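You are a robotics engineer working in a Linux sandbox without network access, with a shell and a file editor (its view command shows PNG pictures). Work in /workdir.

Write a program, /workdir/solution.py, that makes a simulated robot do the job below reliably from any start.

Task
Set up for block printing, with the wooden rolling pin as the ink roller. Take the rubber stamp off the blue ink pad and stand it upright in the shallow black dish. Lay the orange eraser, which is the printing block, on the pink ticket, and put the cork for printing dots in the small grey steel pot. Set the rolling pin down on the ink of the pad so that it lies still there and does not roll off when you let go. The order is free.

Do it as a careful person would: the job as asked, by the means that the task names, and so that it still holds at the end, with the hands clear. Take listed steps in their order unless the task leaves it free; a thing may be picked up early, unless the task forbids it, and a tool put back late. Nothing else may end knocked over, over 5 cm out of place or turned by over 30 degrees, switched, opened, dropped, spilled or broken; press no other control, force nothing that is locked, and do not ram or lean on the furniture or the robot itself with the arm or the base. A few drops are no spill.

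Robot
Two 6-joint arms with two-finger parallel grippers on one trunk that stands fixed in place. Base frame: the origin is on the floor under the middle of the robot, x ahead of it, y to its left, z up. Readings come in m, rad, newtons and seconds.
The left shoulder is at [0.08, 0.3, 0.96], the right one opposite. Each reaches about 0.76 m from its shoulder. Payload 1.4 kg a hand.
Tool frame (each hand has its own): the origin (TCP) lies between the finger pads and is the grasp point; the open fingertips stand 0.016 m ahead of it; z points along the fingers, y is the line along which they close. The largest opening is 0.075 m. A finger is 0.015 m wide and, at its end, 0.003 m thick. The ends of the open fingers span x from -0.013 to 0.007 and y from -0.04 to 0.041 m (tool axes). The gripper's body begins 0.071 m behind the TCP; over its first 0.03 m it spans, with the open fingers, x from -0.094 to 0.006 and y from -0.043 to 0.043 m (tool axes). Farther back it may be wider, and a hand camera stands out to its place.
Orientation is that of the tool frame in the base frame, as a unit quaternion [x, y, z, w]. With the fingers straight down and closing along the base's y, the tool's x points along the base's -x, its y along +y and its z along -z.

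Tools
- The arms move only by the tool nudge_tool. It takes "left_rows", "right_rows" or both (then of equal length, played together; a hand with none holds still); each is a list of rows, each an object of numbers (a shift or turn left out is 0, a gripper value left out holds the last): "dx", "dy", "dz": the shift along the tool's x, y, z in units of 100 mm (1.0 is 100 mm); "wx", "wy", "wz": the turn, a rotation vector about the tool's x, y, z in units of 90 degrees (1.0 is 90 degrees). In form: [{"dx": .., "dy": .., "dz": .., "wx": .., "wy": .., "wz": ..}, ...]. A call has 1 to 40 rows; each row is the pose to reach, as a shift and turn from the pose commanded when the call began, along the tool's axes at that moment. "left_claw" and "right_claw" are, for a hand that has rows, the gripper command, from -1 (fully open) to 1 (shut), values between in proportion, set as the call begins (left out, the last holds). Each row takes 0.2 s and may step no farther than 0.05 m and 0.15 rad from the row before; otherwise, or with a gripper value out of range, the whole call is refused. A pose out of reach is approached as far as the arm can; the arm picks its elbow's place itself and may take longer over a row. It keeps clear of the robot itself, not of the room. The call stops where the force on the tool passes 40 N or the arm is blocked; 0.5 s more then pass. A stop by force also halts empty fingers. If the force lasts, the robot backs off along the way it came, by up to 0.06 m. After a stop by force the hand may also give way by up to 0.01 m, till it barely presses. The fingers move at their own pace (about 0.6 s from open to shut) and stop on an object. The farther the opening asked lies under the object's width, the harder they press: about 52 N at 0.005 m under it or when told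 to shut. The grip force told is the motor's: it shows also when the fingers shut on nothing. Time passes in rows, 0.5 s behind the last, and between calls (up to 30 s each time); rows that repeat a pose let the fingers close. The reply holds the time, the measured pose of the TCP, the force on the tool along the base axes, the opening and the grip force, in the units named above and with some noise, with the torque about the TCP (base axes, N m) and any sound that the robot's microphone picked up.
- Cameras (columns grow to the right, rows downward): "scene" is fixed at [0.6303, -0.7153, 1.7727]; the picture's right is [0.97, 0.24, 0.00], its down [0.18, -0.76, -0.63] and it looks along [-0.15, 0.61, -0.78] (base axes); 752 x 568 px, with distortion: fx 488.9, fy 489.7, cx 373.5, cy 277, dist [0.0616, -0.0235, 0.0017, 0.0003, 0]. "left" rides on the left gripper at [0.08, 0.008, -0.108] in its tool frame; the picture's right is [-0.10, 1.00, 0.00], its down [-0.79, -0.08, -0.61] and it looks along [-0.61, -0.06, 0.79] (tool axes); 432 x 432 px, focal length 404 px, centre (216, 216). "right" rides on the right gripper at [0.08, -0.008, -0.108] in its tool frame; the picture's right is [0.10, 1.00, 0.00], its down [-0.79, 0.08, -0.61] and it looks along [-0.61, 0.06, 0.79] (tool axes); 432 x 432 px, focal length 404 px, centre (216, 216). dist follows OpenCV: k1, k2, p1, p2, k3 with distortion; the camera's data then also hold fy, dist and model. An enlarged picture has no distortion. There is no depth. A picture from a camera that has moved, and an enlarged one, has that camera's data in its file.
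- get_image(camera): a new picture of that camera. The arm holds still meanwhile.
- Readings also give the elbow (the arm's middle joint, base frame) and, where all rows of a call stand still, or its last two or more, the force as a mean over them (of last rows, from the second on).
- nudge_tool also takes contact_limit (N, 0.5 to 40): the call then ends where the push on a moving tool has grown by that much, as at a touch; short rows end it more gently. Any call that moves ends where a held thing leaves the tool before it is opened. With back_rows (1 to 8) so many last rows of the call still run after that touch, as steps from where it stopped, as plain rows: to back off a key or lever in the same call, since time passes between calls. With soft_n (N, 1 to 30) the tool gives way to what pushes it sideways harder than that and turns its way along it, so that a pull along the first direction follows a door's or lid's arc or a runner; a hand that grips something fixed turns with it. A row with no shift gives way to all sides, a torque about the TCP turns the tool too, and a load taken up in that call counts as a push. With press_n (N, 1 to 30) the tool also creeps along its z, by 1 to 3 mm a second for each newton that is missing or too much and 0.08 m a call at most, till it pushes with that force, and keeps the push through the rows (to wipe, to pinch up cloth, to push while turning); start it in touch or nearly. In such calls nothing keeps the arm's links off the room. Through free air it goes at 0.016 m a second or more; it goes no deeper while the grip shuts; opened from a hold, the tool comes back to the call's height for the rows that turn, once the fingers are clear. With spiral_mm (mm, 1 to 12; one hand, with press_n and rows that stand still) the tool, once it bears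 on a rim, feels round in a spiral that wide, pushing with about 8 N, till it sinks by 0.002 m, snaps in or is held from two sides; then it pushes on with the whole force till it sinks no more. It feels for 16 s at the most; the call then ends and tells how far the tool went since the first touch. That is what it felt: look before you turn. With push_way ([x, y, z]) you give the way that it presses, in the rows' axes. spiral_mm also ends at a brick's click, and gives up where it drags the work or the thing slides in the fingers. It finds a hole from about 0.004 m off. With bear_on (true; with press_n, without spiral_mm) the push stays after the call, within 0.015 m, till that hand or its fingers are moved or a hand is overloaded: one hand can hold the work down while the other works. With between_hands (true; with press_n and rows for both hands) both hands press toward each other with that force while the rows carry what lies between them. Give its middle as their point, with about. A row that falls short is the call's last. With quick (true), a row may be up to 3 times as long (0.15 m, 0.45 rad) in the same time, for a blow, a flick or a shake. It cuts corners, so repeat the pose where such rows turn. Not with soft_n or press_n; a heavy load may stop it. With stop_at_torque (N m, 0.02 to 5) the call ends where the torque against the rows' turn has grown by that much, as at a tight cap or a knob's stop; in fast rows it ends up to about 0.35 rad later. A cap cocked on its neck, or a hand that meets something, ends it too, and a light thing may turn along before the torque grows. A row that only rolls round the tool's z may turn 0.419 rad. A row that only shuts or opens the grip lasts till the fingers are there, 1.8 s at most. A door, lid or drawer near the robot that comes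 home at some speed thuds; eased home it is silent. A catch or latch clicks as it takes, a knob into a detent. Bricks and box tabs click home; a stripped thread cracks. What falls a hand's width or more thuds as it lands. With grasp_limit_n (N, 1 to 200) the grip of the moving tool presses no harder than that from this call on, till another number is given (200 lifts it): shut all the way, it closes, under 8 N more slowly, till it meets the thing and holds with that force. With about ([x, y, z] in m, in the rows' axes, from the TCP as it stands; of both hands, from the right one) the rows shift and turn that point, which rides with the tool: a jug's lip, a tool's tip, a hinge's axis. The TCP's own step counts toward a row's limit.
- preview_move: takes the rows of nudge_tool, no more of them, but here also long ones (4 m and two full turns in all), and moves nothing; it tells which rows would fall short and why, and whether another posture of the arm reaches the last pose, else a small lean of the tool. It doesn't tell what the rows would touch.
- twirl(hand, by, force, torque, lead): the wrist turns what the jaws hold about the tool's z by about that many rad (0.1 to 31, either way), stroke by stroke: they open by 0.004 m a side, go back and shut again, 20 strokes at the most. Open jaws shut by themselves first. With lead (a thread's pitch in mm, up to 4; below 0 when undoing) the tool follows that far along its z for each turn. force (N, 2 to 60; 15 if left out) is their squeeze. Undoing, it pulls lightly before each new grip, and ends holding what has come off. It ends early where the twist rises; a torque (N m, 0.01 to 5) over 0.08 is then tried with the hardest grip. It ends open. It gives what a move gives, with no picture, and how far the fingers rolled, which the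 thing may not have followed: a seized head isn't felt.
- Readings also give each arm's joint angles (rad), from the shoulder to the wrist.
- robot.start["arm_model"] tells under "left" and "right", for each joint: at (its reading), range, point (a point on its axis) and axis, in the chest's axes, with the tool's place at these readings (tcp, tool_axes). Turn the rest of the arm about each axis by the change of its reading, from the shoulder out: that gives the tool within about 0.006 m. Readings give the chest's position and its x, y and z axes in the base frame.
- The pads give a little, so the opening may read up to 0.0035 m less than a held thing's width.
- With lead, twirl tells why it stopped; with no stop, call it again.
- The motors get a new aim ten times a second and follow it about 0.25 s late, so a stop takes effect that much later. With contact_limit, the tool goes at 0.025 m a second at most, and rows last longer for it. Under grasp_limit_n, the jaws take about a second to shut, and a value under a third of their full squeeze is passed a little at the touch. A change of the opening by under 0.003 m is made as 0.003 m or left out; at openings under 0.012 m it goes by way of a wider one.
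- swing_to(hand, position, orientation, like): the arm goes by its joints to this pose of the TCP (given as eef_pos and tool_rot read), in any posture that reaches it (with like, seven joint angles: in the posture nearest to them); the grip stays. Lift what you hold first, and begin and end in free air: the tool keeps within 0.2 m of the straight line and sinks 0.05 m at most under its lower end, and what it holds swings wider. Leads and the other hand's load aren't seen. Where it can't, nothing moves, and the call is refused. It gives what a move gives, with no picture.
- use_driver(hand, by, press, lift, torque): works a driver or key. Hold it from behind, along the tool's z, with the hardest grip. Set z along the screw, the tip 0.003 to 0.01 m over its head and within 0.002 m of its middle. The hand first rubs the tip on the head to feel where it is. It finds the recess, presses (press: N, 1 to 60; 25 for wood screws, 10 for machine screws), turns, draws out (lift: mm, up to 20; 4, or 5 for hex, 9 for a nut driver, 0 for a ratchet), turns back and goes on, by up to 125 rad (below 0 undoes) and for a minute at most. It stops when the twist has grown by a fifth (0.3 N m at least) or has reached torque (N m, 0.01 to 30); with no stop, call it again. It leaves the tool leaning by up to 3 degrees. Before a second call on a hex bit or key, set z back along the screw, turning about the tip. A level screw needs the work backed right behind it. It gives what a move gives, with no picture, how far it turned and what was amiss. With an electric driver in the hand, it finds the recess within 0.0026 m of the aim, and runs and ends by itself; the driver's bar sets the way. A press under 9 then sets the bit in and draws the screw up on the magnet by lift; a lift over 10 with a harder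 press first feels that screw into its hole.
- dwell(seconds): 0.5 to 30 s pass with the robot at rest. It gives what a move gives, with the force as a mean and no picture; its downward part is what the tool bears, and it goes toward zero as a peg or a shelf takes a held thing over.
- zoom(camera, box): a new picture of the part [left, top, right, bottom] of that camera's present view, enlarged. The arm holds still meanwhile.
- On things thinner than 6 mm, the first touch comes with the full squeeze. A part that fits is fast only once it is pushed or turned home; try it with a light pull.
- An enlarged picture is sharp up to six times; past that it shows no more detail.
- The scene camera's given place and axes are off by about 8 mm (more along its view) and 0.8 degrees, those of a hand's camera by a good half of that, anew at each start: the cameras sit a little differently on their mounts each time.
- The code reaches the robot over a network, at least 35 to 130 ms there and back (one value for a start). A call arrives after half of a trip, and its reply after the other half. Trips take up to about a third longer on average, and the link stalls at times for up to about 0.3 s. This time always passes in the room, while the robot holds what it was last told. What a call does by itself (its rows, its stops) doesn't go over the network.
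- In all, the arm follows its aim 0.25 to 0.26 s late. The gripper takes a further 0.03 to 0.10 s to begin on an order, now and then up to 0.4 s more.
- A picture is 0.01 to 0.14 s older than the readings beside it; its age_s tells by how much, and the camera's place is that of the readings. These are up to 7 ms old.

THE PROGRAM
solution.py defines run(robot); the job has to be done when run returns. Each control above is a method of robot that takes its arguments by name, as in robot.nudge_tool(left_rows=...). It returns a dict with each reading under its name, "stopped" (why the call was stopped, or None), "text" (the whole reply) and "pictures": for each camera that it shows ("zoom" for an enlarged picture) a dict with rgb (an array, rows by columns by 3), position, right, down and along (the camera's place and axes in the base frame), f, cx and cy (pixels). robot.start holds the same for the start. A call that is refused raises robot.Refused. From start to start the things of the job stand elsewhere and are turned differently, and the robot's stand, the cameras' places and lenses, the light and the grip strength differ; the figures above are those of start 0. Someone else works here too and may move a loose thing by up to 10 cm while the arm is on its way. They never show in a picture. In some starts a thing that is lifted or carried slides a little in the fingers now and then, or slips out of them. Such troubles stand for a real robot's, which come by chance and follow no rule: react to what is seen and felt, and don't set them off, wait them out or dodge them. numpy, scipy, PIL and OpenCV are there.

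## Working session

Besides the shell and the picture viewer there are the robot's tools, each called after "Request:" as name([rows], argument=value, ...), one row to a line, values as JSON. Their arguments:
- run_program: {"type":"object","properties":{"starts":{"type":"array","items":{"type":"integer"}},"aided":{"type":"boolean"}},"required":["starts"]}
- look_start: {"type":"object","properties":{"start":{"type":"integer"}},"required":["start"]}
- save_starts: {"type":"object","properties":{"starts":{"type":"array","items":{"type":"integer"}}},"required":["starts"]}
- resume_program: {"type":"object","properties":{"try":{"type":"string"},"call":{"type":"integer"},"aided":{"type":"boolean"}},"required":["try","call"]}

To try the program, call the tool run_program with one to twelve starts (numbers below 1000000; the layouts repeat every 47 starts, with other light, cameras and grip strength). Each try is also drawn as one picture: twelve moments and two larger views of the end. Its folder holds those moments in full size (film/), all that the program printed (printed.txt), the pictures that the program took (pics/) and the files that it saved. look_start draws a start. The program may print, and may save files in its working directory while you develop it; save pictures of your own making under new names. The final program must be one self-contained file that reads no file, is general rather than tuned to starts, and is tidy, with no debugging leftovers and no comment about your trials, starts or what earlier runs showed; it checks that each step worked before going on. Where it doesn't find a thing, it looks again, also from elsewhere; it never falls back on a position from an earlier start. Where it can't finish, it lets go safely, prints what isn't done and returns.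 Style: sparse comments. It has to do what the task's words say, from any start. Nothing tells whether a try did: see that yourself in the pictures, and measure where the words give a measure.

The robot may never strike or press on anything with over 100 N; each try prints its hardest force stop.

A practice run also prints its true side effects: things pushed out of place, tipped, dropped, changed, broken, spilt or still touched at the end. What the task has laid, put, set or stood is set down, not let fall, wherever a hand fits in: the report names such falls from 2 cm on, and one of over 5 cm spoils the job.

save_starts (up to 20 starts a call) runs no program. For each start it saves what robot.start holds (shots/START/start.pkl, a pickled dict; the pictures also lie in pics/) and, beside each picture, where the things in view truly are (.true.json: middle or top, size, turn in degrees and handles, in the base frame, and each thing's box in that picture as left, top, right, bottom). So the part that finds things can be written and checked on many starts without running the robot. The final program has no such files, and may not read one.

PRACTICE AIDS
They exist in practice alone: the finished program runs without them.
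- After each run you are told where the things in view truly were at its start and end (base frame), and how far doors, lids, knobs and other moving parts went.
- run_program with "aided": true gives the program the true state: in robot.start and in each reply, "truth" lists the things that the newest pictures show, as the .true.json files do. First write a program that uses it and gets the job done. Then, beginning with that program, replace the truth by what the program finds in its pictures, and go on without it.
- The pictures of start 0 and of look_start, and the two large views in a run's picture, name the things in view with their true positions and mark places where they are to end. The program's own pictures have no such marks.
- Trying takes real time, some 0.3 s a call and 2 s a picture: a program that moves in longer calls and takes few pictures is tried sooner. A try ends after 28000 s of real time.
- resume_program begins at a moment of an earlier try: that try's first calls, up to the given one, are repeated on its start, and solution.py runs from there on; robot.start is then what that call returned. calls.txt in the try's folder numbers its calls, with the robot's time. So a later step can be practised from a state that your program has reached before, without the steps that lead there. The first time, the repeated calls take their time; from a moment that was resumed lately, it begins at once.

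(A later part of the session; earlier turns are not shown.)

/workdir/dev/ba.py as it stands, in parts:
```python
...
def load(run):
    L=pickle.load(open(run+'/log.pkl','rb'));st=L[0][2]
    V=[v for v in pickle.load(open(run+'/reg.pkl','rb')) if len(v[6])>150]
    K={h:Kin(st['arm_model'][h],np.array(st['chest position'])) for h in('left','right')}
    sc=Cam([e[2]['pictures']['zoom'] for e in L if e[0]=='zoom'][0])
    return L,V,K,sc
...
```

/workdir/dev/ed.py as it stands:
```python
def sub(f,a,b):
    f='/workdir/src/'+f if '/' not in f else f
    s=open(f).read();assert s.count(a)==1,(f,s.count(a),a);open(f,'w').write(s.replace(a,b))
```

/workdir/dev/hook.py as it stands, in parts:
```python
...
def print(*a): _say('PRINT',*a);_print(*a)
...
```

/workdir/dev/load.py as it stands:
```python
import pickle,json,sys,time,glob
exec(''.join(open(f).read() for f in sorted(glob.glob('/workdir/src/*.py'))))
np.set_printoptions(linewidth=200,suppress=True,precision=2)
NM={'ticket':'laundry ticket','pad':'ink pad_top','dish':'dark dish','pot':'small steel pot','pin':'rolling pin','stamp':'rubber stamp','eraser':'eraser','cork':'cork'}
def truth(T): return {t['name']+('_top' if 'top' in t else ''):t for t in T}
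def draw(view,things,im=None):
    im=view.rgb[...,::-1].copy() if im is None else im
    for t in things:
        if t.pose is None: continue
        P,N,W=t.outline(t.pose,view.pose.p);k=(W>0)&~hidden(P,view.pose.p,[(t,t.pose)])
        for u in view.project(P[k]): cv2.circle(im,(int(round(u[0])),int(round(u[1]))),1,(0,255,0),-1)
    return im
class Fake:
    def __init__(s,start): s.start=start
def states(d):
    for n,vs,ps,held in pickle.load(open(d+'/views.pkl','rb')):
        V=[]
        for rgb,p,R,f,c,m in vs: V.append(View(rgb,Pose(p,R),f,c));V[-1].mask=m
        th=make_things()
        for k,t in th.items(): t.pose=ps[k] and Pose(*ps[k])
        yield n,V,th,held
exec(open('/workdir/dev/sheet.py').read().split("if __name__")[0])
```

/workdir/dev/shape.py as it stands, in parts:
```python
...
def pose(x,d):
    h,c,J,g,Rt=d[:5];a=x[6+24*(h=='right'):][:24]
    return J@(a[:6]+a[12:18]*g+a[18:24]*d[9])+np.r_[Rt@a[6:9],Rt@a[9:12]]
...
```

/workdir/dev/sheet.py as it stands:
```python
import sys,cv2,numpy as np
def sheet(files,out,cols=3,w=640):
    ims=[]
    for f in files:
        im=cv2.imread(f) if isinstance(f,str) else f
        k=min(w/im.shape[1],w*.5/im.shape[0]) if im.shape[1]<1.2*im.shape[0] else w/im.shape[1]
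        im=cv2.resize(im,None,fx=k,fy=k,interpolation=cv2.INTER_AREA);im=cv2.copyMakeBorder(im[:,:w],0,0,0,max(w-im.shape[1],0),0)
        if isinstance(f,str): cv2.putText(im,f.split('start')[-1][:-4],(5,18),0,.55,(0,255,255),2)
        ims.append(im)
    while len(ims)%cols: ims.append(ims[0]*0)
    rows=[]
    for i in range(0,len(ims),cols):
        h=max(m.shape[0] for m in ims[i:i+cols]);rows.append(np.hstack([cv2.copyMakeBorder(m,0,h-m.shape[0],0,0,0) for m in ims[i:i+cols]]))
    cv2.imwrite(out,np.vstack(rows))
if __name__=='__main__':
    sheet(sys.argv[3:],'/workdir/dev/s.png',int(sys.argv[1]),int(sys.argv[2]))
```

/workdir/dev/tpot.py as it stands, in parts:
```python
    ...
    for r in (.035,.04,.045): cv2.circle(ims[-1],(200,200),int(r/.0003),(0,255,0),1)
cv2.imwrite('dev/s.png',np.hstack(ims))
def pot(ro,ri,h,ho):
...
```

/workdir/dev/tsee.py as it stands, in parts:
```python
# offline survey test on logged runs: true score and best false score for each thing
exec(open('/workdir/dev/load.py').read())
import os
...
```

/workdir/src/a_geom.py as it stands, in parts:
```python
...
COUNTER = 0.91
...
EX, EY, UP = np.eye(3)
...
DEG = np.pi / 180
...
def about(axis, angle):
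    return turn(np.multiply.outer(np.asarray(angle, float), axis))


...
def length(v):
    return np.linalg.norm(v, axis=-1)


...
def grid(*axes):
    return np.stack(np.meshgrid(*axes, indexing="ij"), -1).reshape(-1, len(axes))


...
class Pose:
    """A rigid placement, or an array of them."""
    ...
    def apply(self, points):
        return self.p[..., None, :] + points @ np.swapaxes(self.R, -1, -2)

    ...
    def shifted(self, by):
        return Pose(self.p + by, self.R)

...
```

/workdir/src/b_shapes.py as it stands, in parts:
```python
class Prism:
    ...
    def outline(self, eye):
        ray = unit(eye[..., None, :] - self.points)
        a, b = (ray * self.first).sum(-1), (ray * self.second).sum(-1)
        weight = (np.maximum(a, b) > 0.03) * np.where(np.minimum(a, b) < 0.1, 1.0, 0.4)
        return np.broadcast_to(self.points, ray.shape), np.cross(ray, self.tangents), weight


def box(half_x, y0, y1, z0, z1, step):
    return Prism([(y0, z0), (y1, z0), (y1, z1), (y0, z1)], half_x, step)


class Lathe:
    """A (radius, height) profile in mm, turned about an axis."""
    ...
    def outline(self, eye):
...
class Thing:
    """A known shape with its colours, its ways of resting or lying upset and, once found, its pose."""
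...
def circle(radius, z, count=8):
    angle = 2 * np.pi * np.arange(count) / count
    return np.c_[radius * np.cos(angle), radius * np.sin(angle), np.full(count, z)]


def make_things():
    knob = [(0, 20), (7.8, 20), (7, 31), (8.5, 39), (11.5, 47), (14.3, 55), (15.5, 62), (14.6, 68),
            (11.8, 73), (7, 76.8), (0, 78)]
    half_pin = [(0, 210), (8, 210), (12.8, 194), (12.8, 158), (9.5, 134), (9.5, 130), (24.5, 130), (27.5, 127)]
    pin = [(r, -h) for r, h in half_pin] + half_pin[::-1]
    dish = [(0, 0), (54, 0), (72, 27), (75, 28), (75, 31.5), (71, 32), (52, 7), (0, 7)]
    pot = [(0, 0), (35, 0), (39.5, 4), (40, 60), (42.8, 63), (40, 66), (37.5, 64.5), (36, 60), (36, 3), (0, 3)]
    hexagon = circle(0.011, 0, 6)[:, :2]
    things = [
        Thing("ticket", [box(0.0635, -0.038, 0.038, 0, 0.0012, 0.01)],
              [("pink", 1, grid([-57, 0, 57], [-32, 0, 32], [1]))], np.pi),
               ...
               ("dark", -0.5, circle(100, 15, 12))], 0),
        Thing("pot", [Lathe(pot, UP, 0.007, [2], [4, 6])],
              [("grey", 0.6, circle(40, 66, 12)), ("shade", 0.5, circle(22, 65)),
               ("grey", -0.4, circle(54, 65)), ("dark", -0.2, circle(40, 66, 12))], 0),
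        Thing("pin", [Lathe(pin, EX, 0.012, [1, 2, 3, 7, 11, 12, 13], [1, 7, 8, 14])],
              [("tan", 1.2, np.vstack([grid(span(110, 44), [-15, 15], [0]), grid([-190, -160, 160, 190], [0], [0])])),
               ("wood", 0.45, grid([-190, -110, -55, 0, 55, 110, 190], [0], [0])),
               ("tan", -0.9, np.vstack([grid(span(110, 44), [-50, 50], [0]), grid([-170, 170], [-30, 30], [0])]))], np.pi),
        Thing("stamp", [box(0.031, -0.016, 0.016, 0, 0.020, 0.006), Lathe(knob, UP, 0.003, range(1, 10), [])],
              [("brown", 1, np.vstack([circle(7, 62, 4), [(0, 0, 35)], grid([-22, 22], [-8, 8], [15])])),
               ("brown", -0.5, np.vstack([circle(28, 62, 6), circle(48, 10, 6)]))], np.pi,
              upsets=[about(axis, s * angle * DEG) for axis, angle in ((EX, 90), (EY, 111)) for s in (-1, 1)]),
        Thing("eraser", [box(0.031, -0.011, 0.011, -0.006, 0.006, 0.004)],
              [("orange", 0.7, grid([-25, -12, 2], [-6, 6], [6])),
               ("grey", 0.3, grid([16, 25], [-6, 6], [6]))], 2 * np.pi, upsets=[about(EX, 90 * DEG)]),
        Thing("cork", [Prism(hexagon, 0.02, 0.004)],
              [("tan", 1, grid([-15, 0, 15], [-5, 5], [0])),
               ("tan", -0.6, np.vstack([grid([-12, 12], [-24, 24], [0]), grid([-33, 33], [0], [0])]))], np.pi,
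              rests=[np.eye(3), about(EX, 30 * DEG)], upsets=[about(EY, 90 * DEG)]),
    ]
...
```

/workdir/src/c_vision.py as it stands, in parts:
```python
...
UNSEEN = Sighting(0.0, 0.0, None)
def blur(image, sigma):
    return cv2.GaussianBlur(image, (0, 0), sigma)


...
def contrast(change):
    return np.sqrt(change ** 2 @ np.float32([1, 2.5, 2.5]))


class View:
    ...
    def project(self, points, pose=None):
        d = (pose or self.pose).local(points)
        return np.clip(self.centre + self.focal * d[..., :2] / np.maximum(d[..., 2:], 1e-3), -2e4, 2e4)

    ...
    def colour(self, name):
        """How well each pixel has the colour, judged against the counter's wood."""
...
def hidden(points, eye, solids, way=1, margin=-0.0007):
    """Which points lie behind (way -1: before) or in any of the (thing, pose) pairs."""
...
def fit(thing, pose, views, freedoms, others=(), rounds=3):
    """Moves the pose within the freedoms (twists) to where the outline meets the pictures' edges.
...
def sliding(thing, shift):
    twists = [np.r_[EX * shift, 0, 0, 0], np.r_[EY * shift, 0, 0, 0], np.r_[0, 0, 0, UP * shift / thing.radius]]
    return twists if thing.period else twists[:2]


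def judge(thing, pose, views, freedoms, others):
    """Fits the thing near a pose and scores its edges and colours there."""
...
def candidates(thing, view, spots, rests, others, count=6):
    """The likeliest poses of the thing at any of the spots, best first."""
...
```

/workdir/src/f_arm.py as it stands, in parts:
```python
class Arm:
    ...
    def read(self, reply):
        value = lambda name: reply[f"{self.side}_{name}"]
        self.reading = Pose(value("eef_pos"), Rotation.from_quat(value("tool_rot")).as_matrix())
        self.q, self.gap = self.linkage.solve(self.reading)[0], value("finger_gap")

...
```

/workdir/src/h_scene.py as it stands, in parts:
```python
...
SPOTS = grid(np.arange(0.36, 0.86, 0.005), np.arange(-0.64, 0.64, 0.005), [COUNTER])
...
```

View /workdir/runs/015_start53/film.png

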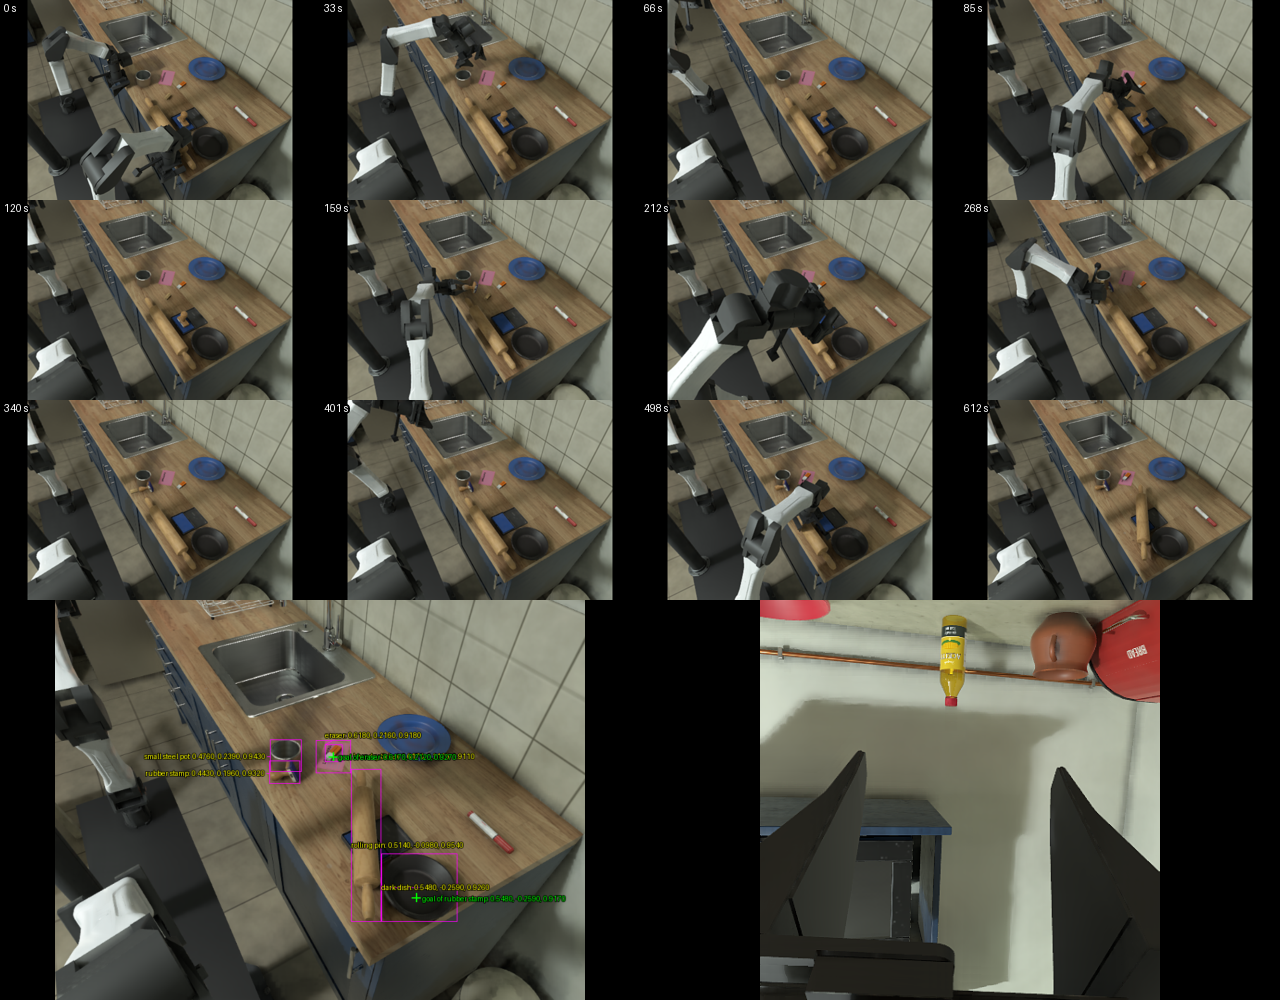

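```bash
cd /workdir && cat > dev/crop.py <<'E'
exec(open('dev/load.py').read())
# crop.py RUN:N:x:y ...  crops of the views round a point
ims=[]
for a in sys.argv[1:]:
    d,n,x,y=a.split(':');c=np.array([float(x),float(y),COUNTER+.02])
    for k,V,th,held in states('runs/'+d):
        if k!=int(n):continue
        for v in V:
            im=draw(v,[t for t in th.values() if t.pose]);u=v.project(c[None])[0];h=v.focal*.11/length(c-v.pose.p);s=360/(2*h)
            M=np.array([[s,0,180-s*u[0]],[0,s,180-s*u[1]]]);o=cv2.warpAffine(im,M,(360,360),flags=cv2.INTER_CUBIC);cv2.putText(o,f'{d[-3:]} {n}',(3,14),0,.5,(0,255,255),1);ims.append(o)
while len(ims)%4:ims.append(ims[0]*0)
cv2.imwrite('dev/s.png',np.vstack([np.hstack(ims[i:i+4]) for i in range(0,len(ims),4)]))
E
python3 dev/crop.py 015_start48:85:.55:-.03 015_start48:109:.55:-.03 015_start48:127:.55:-.03 015_start49:72:.45:-.1 015_start49:84:.45:-.1 015_start53:82:.45:.16 015_start53:104:.45:.16 015_start53:163:.45:.16 015_start53:256:.45:.16; python3 - <<'E'
import pickle,numpy as np
for s in (48,49,53):
    L=pickle.load(open(f'/workdir/runs/015_start{s}/log.pkl','rb'));last=None
    for i,(n,k,r) in enumerate(L[:330]):
        for t in r.get('truth',[]):
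            if t['name']=='rubber stamp' and (last is None or np.abs(np.subtract(t['centre'],last)).max()>.004): last=t['centre'];print(s,i,t['centre'],t['yaw'],t['tilt'],end=' | ')
    print()
E
```

```text
48 0 [0.514, -0.177, 0.963] -90.0 0 | 48 62 [0.516, -0.172, 0.963] -90.0 0 | 48 63 [0.514, -0.173, 0.987] -90.0 0 | 48 64 [0.497, -0.153, 1.025] -18.0 33 | 48 65 [0.527, -0.064, 1.004] 59.0 51 | 48 66 [0.527, -0.064, 0.998] 60.0 51 | 48 70 [0.535, -0.056, 0.975] 60.0 51 | 48 74 [0.538, -0.056, 0.969] 60.0 51 | 48 76 [0.541, -0.055, 0.959] 60.0 51 | 48 77 [0.546, -0.047, 0.926] 52.0 89 | 48 137 [0.544, -0.042, 0.933] 52.0 87 | 48 138 [0.547, -0.042, 0.951] 52.0 89 | 48 139 [0.519, 0.004, 0.997] -1.0 59 | 48 140 [0.495, 0.026, 1.004] -61.0 10 | 48 144 [0.495, 0.026, 1.0] -61.0 9 | 48 145 [0.5, 0.021, 0.976] -61.0 8 | 48 148 [0.503, 0.018, 0.97] -61.0 8 | 48 149 [0.505, 0.016, 0.961] -61.0 8 | 48 150 [0.507, 0.014, 0.953] -61.0 8 | 48 152 [0.511, 0.014, 0.949] -60.0 0 | 
49 0 [0.514, 0.084, 0.963] -90.0 0 | 49 62 [0.507, 0.076, 0.973] -90.0 2 | 49 63 [0.508, 0.076, 0.992] -90.0 3 | 49 64 [0.33, -0.201, 1.013] -85.0 71 | 49 65 [0.331, -0.199, 0.994] -76.0 73 | 49 69 [0.38, -0.201, 0.976] -77.0 73 | 49 73 [0.396, -0.204, 0.965] -75.0 73 | 49 74 [0.413, -0.206, 0.954] -74.0 74 | 49 76 [0.416, -0.203, 0.95] -54.0 73 | 49 77 [0.388, -0.179, 0.932] 136.0 110 | 
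53 0 [0.514, -0.11, 0.963] -90.0 0 | 53 63 [0.501, -0.117, 0.988] -90.0 0 | 53 64 [0.498, 0.058, 1.018] -45.0 59 | 53 65 [0.446, 0.109, 1.002] -16.0 75 | 53 69 [0.457, 0.132, 0.975] -14.0 75 | 53 72 [0.463, 0.137, 0.97] -14.0 75 | 53 73 [0.467, 0.145, 0.96] -16.0 75 | 53 74 [0.466, 0.141, 0.953] -82.0 74 | 53 75 [0.459, 0.168, 0.932] 160.0 108 | 53 121 [0.455, 0.173, 0.932] 156.0 108 | 53 221 [0.456, 0.177, 0.932] 152.0 108 | 53 228 [0.451, 0.19, 0.932] 152.0 108 | 53 234 [0.443, 0.196, 0.932] 148.0 108 | 
```

View /workdir/dev/s.png

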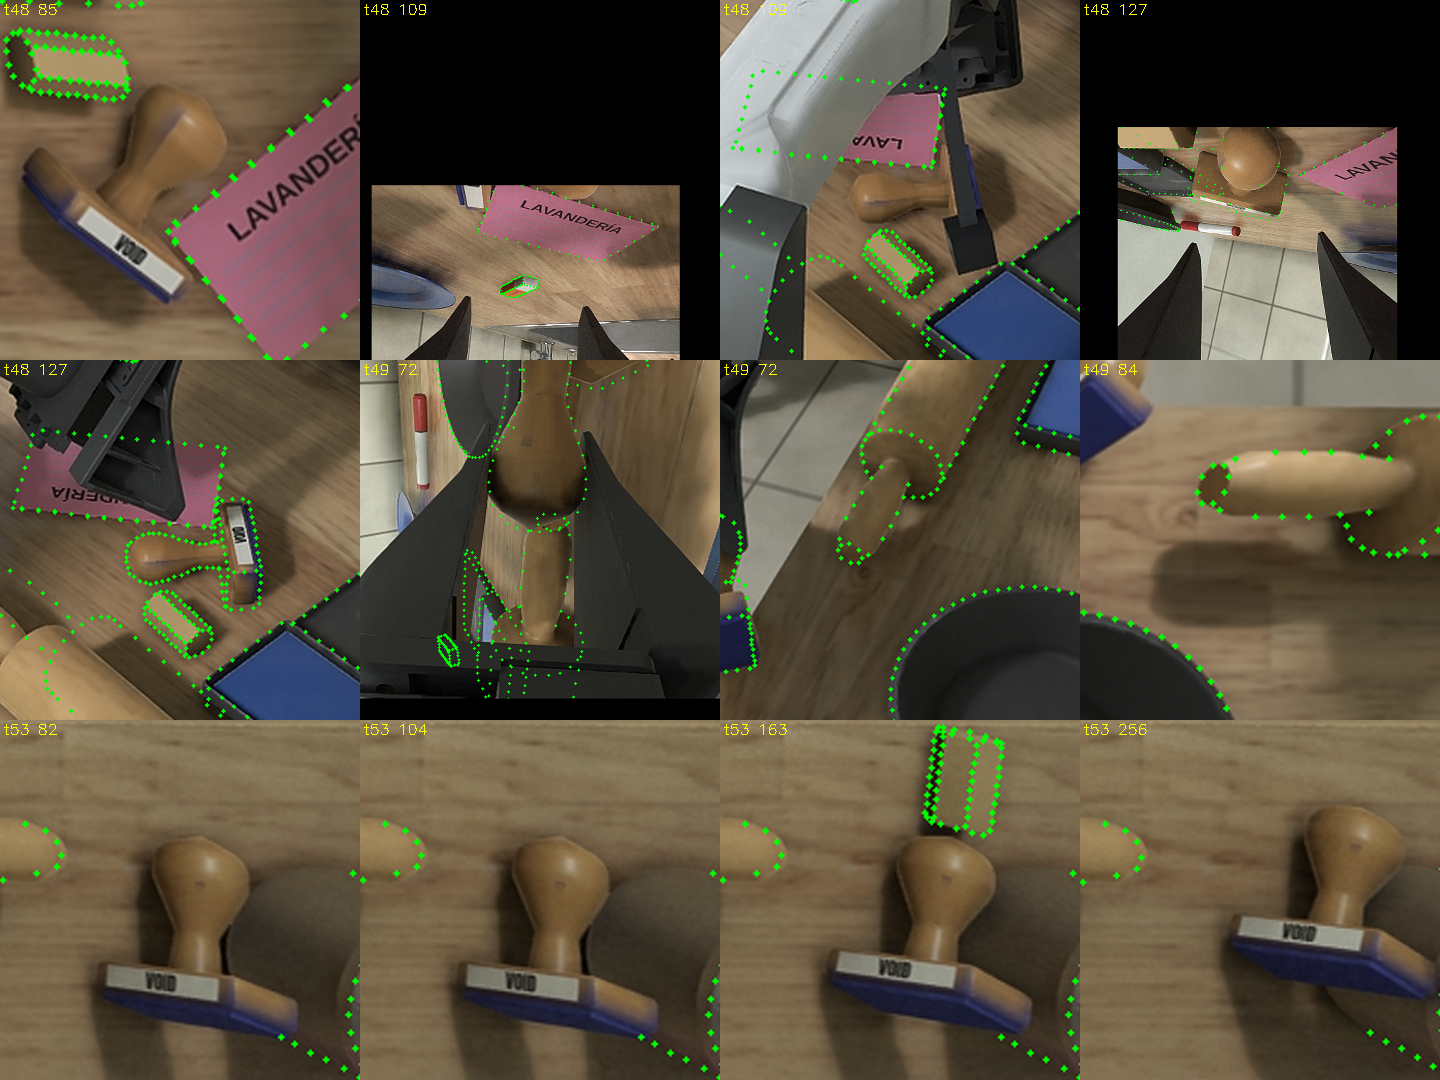

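```bash
cd /workdir && cat > dev/tfall.py <<'E'
exec(open('dev/load.py').read())
CASES=[('015_start48',85,(.546,-.047)),('015_start48',115,(.546,-.047)),('015_start49',84,(.388,-.179)),('015_start53',82,(.459,.168)),('015_start53',163,(.455,.173)),('015_start53',256,(.443,.196))]
def get(d,n):
    for k,V,th,held in states('runs/'+d):
        if k==n:return V,th
def brute(t,V,xy,others):
    best=UNSEEN
    for r in t.upsets:
        for yaw in np.arange(0,180,10)*DEG:
            p=Pose(R=about(UP,yaw))*r;c=p.apply(UP[None]*.039)[0];p=p.shifted([xy[0]-c[0],xy[1]-c[1],COUNTER])
            s=judge(t,p,V,sliding(t,.01),others)
            if s.score>best.score:best=s
    return best
if __name__=='__main__':
  ims=[];out=[]
  for d,n,xy in CASES:
    V,th=get(d,n);t=th['stamp'];others=[(o,o.pose) for o in th.values() if o.pose and o is not t]
    b=brute(t,V,xy,others);e=fit(t,b.pose,V,sliding(t,.001),others)[1];out.append((d,n,b.pose.p,b.pose.R))
    cs=candidates(t,V[0],SPOTS,t.upsets,others)
    print(d,n,f'{b.score:.2f} edges {e:.2f} seen {b.seen:.2f}',[f'{length(c.p-b.pose.p)*1e3:.0f}:{judge(t,c,V,sliding(t,.008),others).score:.2f}' for c in cs])
    t.pose=b.pose;v=V[0];u=v.project(b.pose.apply(UP[None]*.035))[0];s=4
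    M=np.array([[s,0,240-s*u[0]],[0,s,240-s*u[1]]]);im=cv2.warpAffine(v.rgb[...,::-1],M,(480,480),flags=cv2.INTER_CUBIC)
    P,N,W=t.outline(t.pose,v.pose.p);k=(W>0)&~hidden(P,v.pose.p,[(t,t.pose)])
    for q in v.project(P[k]):cv2.circle(im,tuple(np.int32(M@np.r_[q,1]+.5).tolist()),1,(0,255,0),-1)
    ims.append(im)
  pickle.dump(out,open('dev/fall.pkl','wb'))
  cv2.imwrite('dev/s.png',np.hstack([ims[0],ims[2],ims[3]]))
E
python3 dev/tfall.py
```

```text
015_start48 85 0.51 edges 0.41 seen 0.90 ['78:0.47', '68:0.47', '51:0.38', '59:0.43', '45:0.37', '62:0.28']
015_start48 115 0.51 edges 0.40 seen 0.90 ['78:0.47', '68:0.46', '50:0.38', '59:0.43', '45:0.37', '62:0.28']
015_start49 84 0.31 edges 0.54 seen 1.00 []
015_start53 82 0.47 edges 0.44 seen 0.99 ['49:0.43', '34:0.32', '530:0.34', '505:0.43', '434:0.49', '20:0.48']
015_start53 163 0.47 edges 0.41 seen 0.78 ['42:0.38', '532:0.34', '512:0.39', '462:0.37', '497:0.39', '395:0.47']
015_start53 256 0.48 edges 0.48 seen 0.82 ['523:0.37', '499:0.42', '402:0.53', '473:0.52', '439:0.54', '381:0.51']
```

View /workdir/dev/s.png

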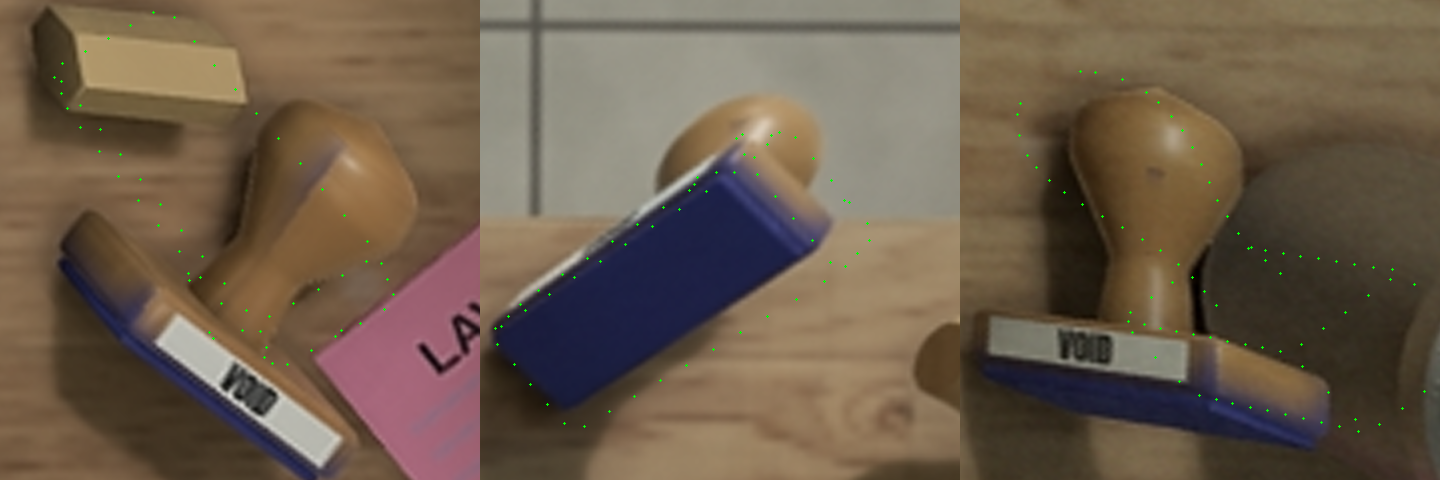

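```bash
cd /workdir && cat > dev/tfall2.py <<'E'
exec(open('dev/tfall.py').read().split("if __name__")[0])
t0=make_things()['stamp']
def true_pose(t,c,yaw,tilt):
    out=[]
    for r in t.upsets[:2] if tilt<100 else t.upsets[2:]:
      for f in (0,180):
        p=Pose(R=about(UP,(yaw+f)*DEG))*r;m=p.apply(UP[None]*.039)[0];out.append(p.shifted([c[0]-m[0],c[1]-m[1],COUNTER]))
    return out
C=[('015_start48',85,(.546,-.047),52,89),('015_start49',84,(.388,-.179),136,110),('015_start53',82,(.459,.168),160,108)]
ims=[];res=[]
for d,n,c,yaw,tilt in C:
    V,th=get(d,n);t=t0
    best=max((fit(t,p,V,sliding(t,.008)) for dy in range(0,180,15) for p in true_pose(t,c,yaw+dy,tilt)),key=lambda r:r[1]*(r[2]>.5))
    print(d,best[1:],best[0].yaw/DEG,best[0].apply(UP[None]*.039));t.pose=best[0];res.append((d,n,t.pose.p,t.pose.R))
    v=V[0];u=v.project(t.pose.apply(UP[None]*.035))[0];s=4
    M=np.array([[s,0,240-s*u[0]],[0,s,240-s*u[1]]]);im=cv2.warpAffine(v.rgb[...,::-1],M,(480,480),flags=cv2.INTER_CUBIC)
    P,N,W=t.outline(t.pose,v.pose.p);k=(W>0)&~hidden(P,v.pose.p,[(t,t.pose)])
    for q in v.project(P[k]):cv2.circle(im,tuple(np.int32(M@np.r_[q,1]+.5).tolist()),2,(0,255,0),-1)
    ims.append(im)
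pickle.dump(res,open('dev/fall.pkl','wb'))
cv2.imwrite('dev/s.png',np.hstack(ims))
E
python3 dev/tfall2.py
```

```text
015_start48 (np.float64(0.5740233265264375), np.float64(1.0)) -127.99999999999997 [[ 0.55 -0.04  0.93]]
015_start49 (np.float64(0.5502522188988495), np.float64(1.0)) 130.1235097156931 [[ 0.4  -0.18  0.93]]
015_start53 (np.float64(0.504649022191639), np.float64(1.0)) 155.55998505279476 [[0.46 0.16 0.93]]
```

View /workdir/dev/s.png

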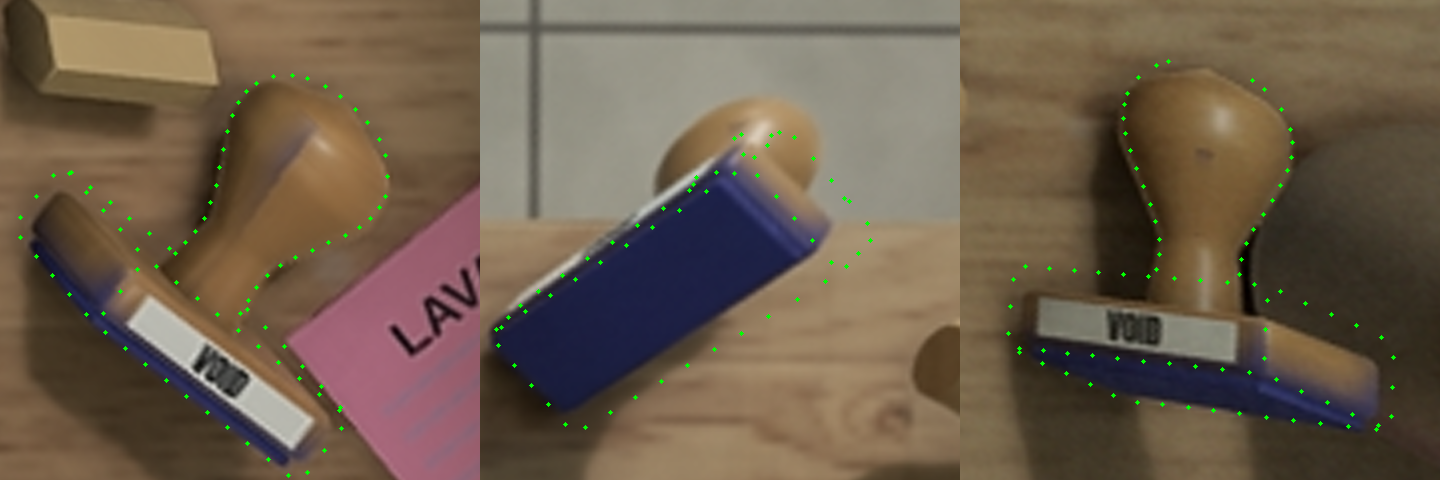

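```bash
cd /workdir && cat > dev/tfall3.py <<'E'
exec(open('dev/tfall.py').read().split("if __name__")[0])
data=[]
for d,n,p,R in pickle.load(open('dev/fall.pkl','rb')):
    V,th=get(d,n);data.append((V,Pose(p,R),[],'lying'))
V,th=get('015_start48',127);data.append((V,th['stamp'].pose,[],'lying'))
for d in sorted(glob.glob('runs/013*/views.pkl'))[:6]:
    k=0
    for n,V,th,held in states(d[:-10]):
        if th['stamp'].pose and not held and k<3 and n>45:
            data.append((V,th['stamp'].pose,[(o,o.pose) for o in th.values() if o.pose and o.name not in('stamp','pad')],'up'));k+=1
        if k==3:break
def model(x):
    hx,hy,z0,z1,inset,top,r0,r1,r2,r3=x
    knob=[(0,z1),(r0,z1),(r1,28),(r2,39),(r3,47),(14.3,55),(15.5,62),(14.6,62+.375*(top-62)),(11.8,62+.69*(top-62)),(7,62+.925*(top-62)),(0,top)]
    m=lambda *a:[v/1000 for v in a]
    return Thing('stamp',[box(*m(hx,-hy,hy,z0,z1,6)),box(*m(hx-inset,-hy+inset,hy-inset,0,z0,12)),Lathe(knob,UP,.003,range(1,10),[])],[],np.pi)
def score(x,refit=False):
    t=model(x);out=[]
    for i,(V,p,o,kind) in enumerate(data):
        fr=sliding(t,.004 if refit else .001)
        q,e,s=fit(t,p,V,fr,o,rounds=3 if refit else 1);out.append(e)
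        if refit:data[i]=(V,q,o,kind)
    out=np.array(out);return out[:4].mean(),out[4:].mean()
x=np.array([31,16,3,20,1,78,7.8,7,8.5,11.5]);print(score(x,True))
x[3]=16;print(score(x,True))
f=lambda x:np.dot(score(x),[.3,.7])
for step in (1,1,.5):
    cur=f(x)
    for i in range(len(x)):
        for s in (step,-step):
            y=x.copy();y[i]+=s
            while y[4]>=0 and (v:=f(y))>cur+.001: x,cur=y.copy(),v;y[i]+=s
    print(x,score(x,True),flush=True)
E
time python3 dev/tfall3.py
```

```text
(np.float64(0.5064814403948713), np.float64(0.5438185291626603))
(np.float64(0.5366568077012213), np.float64(0.5848276045222132))
[30.  15.   3.  16.   1.  77.   8.8  8.   8.5 11.5] (np.float64(0.6198164920330779), np.float64(0.6936513512079698))
[30.  15.   3.  16.   1.  77.   8.8  8.   8.5 11.5] (np.float64(0.6198164920330779), np.float64(0.7005572379860889))
[30.  15.   3.  16.   1.5 77.   8.8  7.5  8.5 11.5] (np.float64(0.6197287075758595), np.float64(0.7055219395170002))
real	0m8.410s
user	0m10.084s
sys	0m0.568s
```

```bash
cd /workdir && python3 - <<'E'
exec(open('dev/ed.py').read())
sub('b_shapes.py','''    knob = [(0, 20), (7.8, 20), (7, 31), (8.5, 39), (11.5, 47), (14.3, 55), (15.5, 62), (14.6, 68),
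            (11.8, 73), (7, 76.8), (0, 78)]''','''    knob = [(0, 16), (8.8, 16), (7.5, 28), (8.5, 39), (11.5, 47), (14.3, 55), (15.5, 62), (14.6, 67.6),
            (11.8, 72.3), (7, 75.9), (0, 77)]''')
sub('b_shapes.py','''[box(0.031, -0.016, 0.016, 0, 0.020, 0.006), Lathe(knob, UP, 0.003, range(1, 10), [])],
              [("brown", 1, np.vstack([circle(7, 62, 4), [(0, 0, 35)], grid([-22, 22], [-8, 8], [15])])),''','''[box(0.03, -0.015, 0.015, 0.003, 0.016, 0.006), box(0.0285, -0.0135, 0.0135, 0, 0.003, 0.012),
                        Lathe(knob, UP, 0.003, range(1, 10), [])],
              [("brown", 1, np.vstack([circle(8, 62, 6), grid([0], [0], [30, 42, 52]), grid([-21, 21], [0], [16])])),''')
sub('b_shapes.py','(EY, 111)','(EY, 109)')
E
cat > dev/tfall4.py <<'E'
exec(open('dev/tfall.py').read().split("if __name__")[0])
for d,n,p,R in pickle.load(open('dev/fall.pkl','rb'))+[('015_start53',256,None,None),('015_start53',163,None,None)]:
    V,th=get(d,n);t=th['stamp'];others=[(o,o.pose) for o in th.values() if o.pose and o is not t]
    if p is not None:
        b=judge(t,Pose(p,R),V,sliding(t,.008),others);print(d,n,f'true {b.score:.2f} edges {fit(t,b.pose,V,sliding(t,.001),others)[1]:.2f} seen {b.seen:.2f}');p=b.pose.p
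    else:p=np.array([.46,.17,.93])
    for rests in (t.rests,t.upsets):
        t0=time.time();cs=candidates(t,V[0],SPOTS,rests,others)
        print('   ',[f'{length(c.p-p)*1e3:.0f}:{judge(t,c,V,sliding(t,.008),others).score:.2f}' for c in cs],f'{time.time()-t0:.1f}s')
E
python3 dev/tfall4.py; cat dev/tsee.py; python3 dev/tsee.py runs/013_start10[1235678] runs/013_start11[12] runs/014* 2>&1 | cut -c1-200
```

```text
015_start48 85 true 0.54 edges 0.62 seen 1.00
    ['371:0.19', '374:0.36', '371:0.32', '374:0.29', '371:0.25', '60:0.48'] 0.3s
    ['2:0.51', '24:0.43', '34:0.47', '20:0.40', '13:0.39', '16:0.47'] 0.6s
015_start49 84 true 0.40 edges 0.73 seen 1.00
    ['143:0.28', '127:0.19', '315:0.46', '145:0.31', '139:0.17', '139:0.15'] 0.3s
    [] 0.6s
015_start53 82 true 0.55 edges 0.62 seen 1.00
    ['487:0.48', '487:0.57', '479:0.48', '492:0.49', '479:0.49', '464:0.41'] 0.3s
    ['7:0.50', '12:0.44', '26:0.37', '10:0.48', '21:0.42', '34:0.41'] 0.7s
    ['500:0.57', '500:0.57', '496:0.48', '496:0.47', '505:0.52', '481:0.40'] 0.3s
    ['480:0.39', '385:0.36', '465:0.50', '415:0.43', '361:0.46', '510:0.46'] 0.7s
    ['500:0.57', '500:0.58', '496:0.51', '505:0.52', '501:0.46', '481:0.40'] 0.3s
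    ['30:0.42', '30:0.36', '385:0.53', '355:0.55', '475:0.43', '415:0.35'] 0.6s
# offline survey test on logged runs: true score and best false score for each thing
exec(open('/workdir/dev/load.py').read())
import os
def first_tiles(d):
    L=[x[:3] for x in pickle.load(open(d+"/log.pkl","rb"))];z=[i for i,(n,k,r) in enumerate(L) if n=='zoom'][:4]
    S=Scene(Fake(L[0][2]));last=[r for n,k,r in L[:z[0]] if 'left_eef_pos' in r][-1]
    for a in S.arms:a.read(last)
    tiles=[View.of(L[i][2]['pictures']['zoom']) for i in z]
    for t in tiles:
        for a in S.arms:a.hide_in(t)
    return S,tiles
if __name__=='__main__':
  for d in sys.argv[1:]:
    s=int(d.split('start')[-1]);T=truth(json.load(open(f'/workdir/shots/{s%47}/pics/000_scene.true.json'))['things'])
    S,tiles=first_tiles(d);t0=time.time();v=S.locate_all(tiles);o=f'{s:3d} {time.time()-t0:.0f}s'
    for n,t in S.things.items():
        c=np.array(T[NM[n] if n!='pad' else 'rubber stamp']['centre'])
        if not t.pose:o+=f' {n[:3]} LOST';continue
        e=length((t.pose.p-c)[:2]);o+=f' {n[:3]} {t.score:.2f}'+(f'!{e*1e3:.0f}' if e>.03 else '')
        if n in GOALS:
            m=v.mask.copy();v.hide(t.pose.apply(t.skin),.004);f=S.search(t,[v]);v.mask=m;o+=f'/{f.score:.2f}'
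    print(o,flush=True)
101 2s tic 0.91 pad 0.68 dis 0.72 pot 0.78 pin 0.64/0.53 sta 0.77/0.00 era 0.79/0.00 cor 0.71/0.41
102 2s tic 0.86 pad 0.74 dis 0.68 pot 0.81 pin 0.59/0.43 sta 0.76/0.43 era 0.83/0.00 cor 0.67/0.00
103 3s tic 0.92 pad 0.78 dis 0.77 pot 0.72 pin 0.69/0.50 sta 0.72/0.59 era 0.81/0.00 cor 0.72/0.43
105 2s tic 0.81 pad 0.71 dis 0.76 pot 0.75 pin 0.58/0.53 sta 0.78/0.53 era 0.82/0.00 cor 0.59/0.49
106 3s tic 0.69 pad 0.83 dis 0.67 pot 0.77 pin 0.60/0.49 sta 0.77/0.00 era 0.84/0.00 cor 0.70/0.42
107 2s tic 0.97 pad 0.70 dis 0.76 pot 0.74 pin 0.69/0.47 sta 0.80/0.00 era 0.80/0.00 cor 0.58/0.47
108 2s tic 0.73 pad 0.67 dis 0.83 pot 0.59!37 pin 0.71!30/0.49 sta 0.72/0.62 era 0.73/0.00 cor 0.67!34/0.50
111 3s tic 0.99 pad 0.77 dis 0.69 pot 0.83 pin 0.62/0.00 sta 0.74/0.00 era 0.86/0.00 cor 0.71/0.53
112 3s tic 0.95 pad 0.71 dis 0.77 pot 0.77 pin 0.68/0.51 sta 0.80/0.00 era 0.90/0.29 cor 0.57/0.50
 73 2s tic 0.62!44 pad 0.61 dis 0.75 pot LOST pin 0.62/0.48 sta 0.73/0.00 era 0.75!38/0.00 cor 0.60!32/0.49
 92 2s tic 0.82 pad 0.67 dis 0.66 pot 0.81 pin 0.60/0.42 sta 0.78/0.59 era 0.85/0.00 cor 0.70/0.43
```

```bash
cd /workdir && cat > dev/tfall5.py <<'E'
exec(open('dev/tfall.py').read().split("if __name__")[0])
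def crop(v,t,s=2.2,W=300):
    u=v.project(t.pose.apply(UP[None]*.035))[0];M=np.array([[s,0,W/2-s*u[0]],[0,s,W/2-s*u[1]]]);out=[]
    for src in (v.rgb[...,::-1],np.uint8(np.dstack([v.colour('brown')]*3)*255)):
        im=cv2.warpAffine(src,M,(W,W),flags=cv2.INTER_CUBIC)
        P,N,Wt=t.outline(t.pose,v.pose.p);k=(Wt>0)&~hidden(P,v.pose.p,[(t,t.pose)])
        for q in v.project(P[k]):cv2.circle(im,tuple(np.int32(M@np.r_[q,1]+.5).tolist()),1,(0,255,0),-1)
        for c,w,pts in t.paint:
            for q in v.project(t.pose.apply(pts)):cv2.circle(im,tuple(np.int32(M@np.r_[q,1]+.5).tolist()),2,(0,0,255) if w<0 else (255,100,0),-1)
        out.append(im)
    return np.vstack(out)
ims=[]
for i,(d,n,p,R) in enumerate(pickle.load(open('dev/fall.pkl','rb'))):
    V,th=get(d,n);t=th['stamp'];others=[(o,o.pose) for o in th.values() if o.pose and o is not t]
    t.pose=judge(t,Pose(p,R),V,sliding(t,.008),others).pose;ims.append(crop(V[0],t))
for rests in (t.rests,t.upsets):
  V,th=get('015_start53',163);others=[(o,o.pose) for o in th.values() if o.pose and o.name!='stamp']
  b=max((judge(t,c,V,sliding(t,.008),others) for c in candidates(t,V[0],SPOTS,rests,others)),key=lambda s:s.score);t.pose=b.pose;print(b[:2]);ims.append(crop(V[0],t))
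cv2.imwrite('dev/s.png',np.hstack(ims))
E
python3 dev/tfall5.py
```

```text
(np.float64(0.5822762717649081), np.float64(0.969325153374233))
(np.float64(0.5492975412094249), np.float64(0.6589861751152074))
```

View /workdir/dev/s.png

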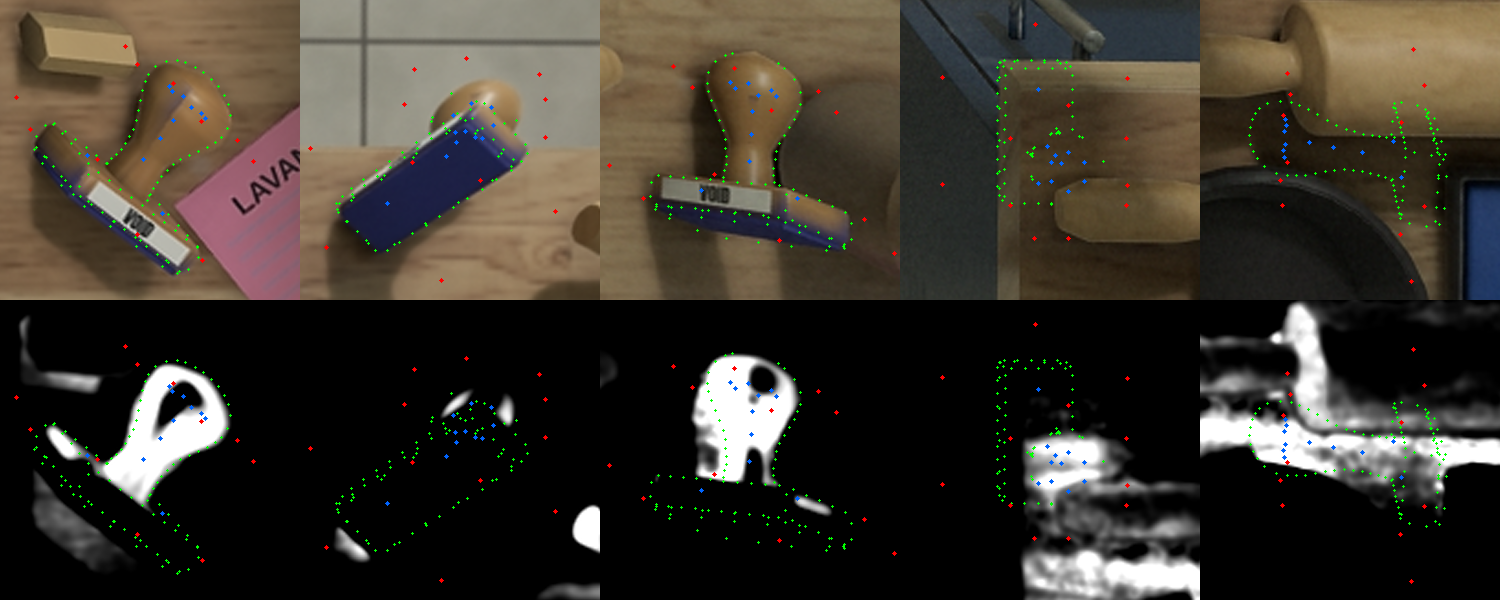

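```bash
cd /workdir && cat > dev/tchg.py <<'E'
exec(open('dev/load.py').read())
ims=[]
for d,ns in (('015_start53',(82,256)),('015_start49',(84,)),('015_start48',(85,))):
    S=[(n,V[0]) for n,V,th,h in states('runs/'+d) if len(V)==1 and V[0].rgb.shape[1]>1000];print([n for n,v in S][:8]);first=S[1][1]
    for n,v in S:
        if n in ns:
            ch=blur(v.tones-first.tones,1.0);m=(v.mask&first.mask)>0;med=np.median(ch[m],0);c=contrast(ch-med);print(med,np.percentile(c[m],[50,90,97]))
            ims.append(np.uint8(np.clip(c*m/.3,0,1)*255)[60:620,200:1250])
cv2.imwrite('dev/s.png',cv2.resize(np.vstack([np.hstack(ims[:2]),np.hstack(ims[2:])]),None,fx=.6,fy=.6,interpolation=cv2.INTER_AREA))
E
python3 dev/tchg.py
```

```text
[11, 49, 82, 93, 104, 141, 163, 198]
[-0. -0. -0.] [0.02 0.06 0.11]
[ 0. -0. -0.] [0.03 0.07 0.22]
[10, 48, 84, 156, 228, 268, 307, 349]
[ 0. -0. -0.] [0.01 0.02 0.07]
[10, 48, 85, 115, 160, 198, 219, 254]
[-0. -0. -0.] [0.01 0.02 0.04]
```

View /workdir/dev/s.png

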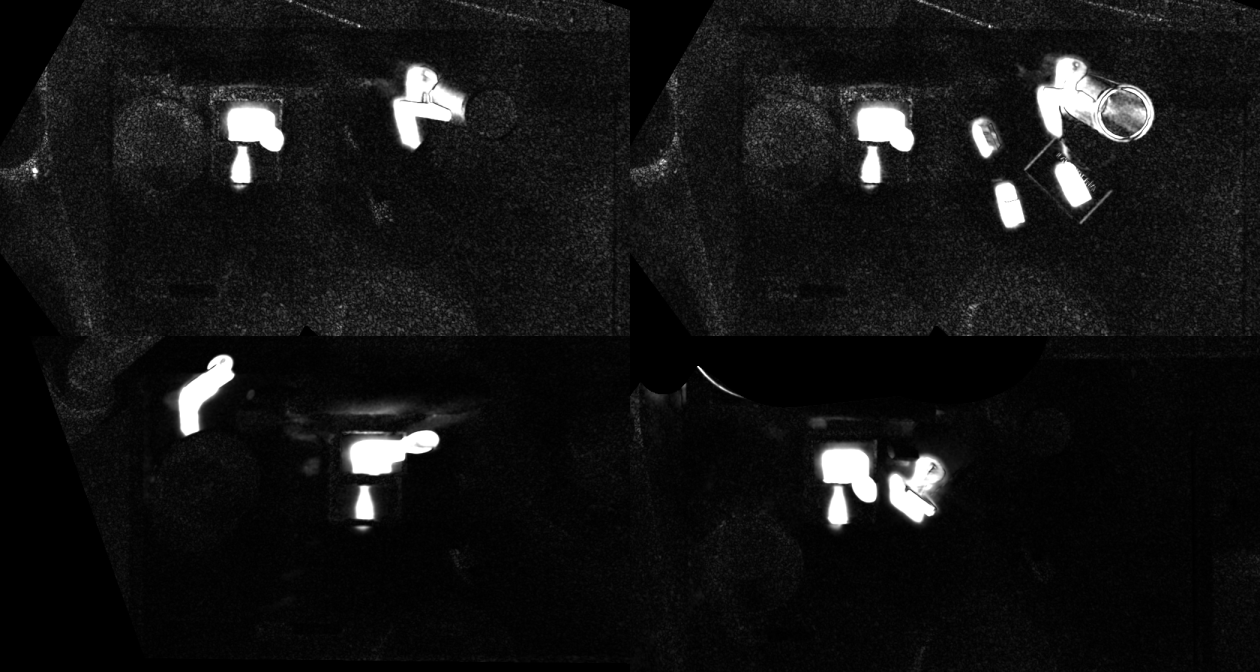

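```bash
cd /workdir && python3 - <<'E'
import pickle,numpy as np
L=pickle.load(open(f'/workdir/runs/015_start49/log.pkl','rb'));seen=[]
for i,(n,k,r) in enumerate(L):
    if n=='zoom' and i>80:
        t=[t for t in r.get('truth',[]) if t['name']=='rubber stamp'];seen.append((i,t[0]['centre'] if t else None))
print([s for s in seen if s[1]][-3:],[s for s in seen if not s[1]][:12])
for i,(n,k,r) in enumerate(L[84:156],84):
    if n=='nudge_tool':
        s='left' if 'left_rows' in k else 'right'
        if r[s+'_eef_pos'][2]<1.06 and s=='right':print(i,s,r[s+'_eef_pos'],[t['centre'] for t in L[i+1][2].get('truth',[]) if t['name']=='rubber stamp'])
E
```

```text
[(693, [-0.165, -0.86, 0.016]), (694, [-0.165, -0.86, 0.016]), (695, [-0.165, -0.86, 0.016])] []
102 right [0.467, -0.18, 1.0381] [[0.388, -0.179, 0.932]]
103 right [0.4666, -0.1795, 1.0308] [[0.388, -0.179, 0.932]]
116 right [0.5972, -0.1472, 1.0363] [[0.388, -0.179, 0.932]]
117 right [0.6004, -0.1363, 1.0233] [[0.388, -0.179, 0.932]]
130 right [0.4635, -0.2737, 1.0404] [[0.388, -0.179, 0.932]]
131 right [0.4644, -0.2718, 1.0321] [[0.388, -0.179, 0.932]]
142 right [0.6144, -0.2875, 1.0348] [[0.388, -0.179, 0.932]]
143 right [0.6168, -0.2867, 1.0281] [[0.388, -0.179, 0.932]]
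145 right [0.4795, -0.3963, 0.9836] [[0.388, -0.179, 0.932]]
146 right [0.4534, -0.466, 1.0305] [[0.388, -0.179, 0.932]]
148 right [0.5947, -0.4569, 1.0192] [[0.388, -0.179, 0.932]]
```

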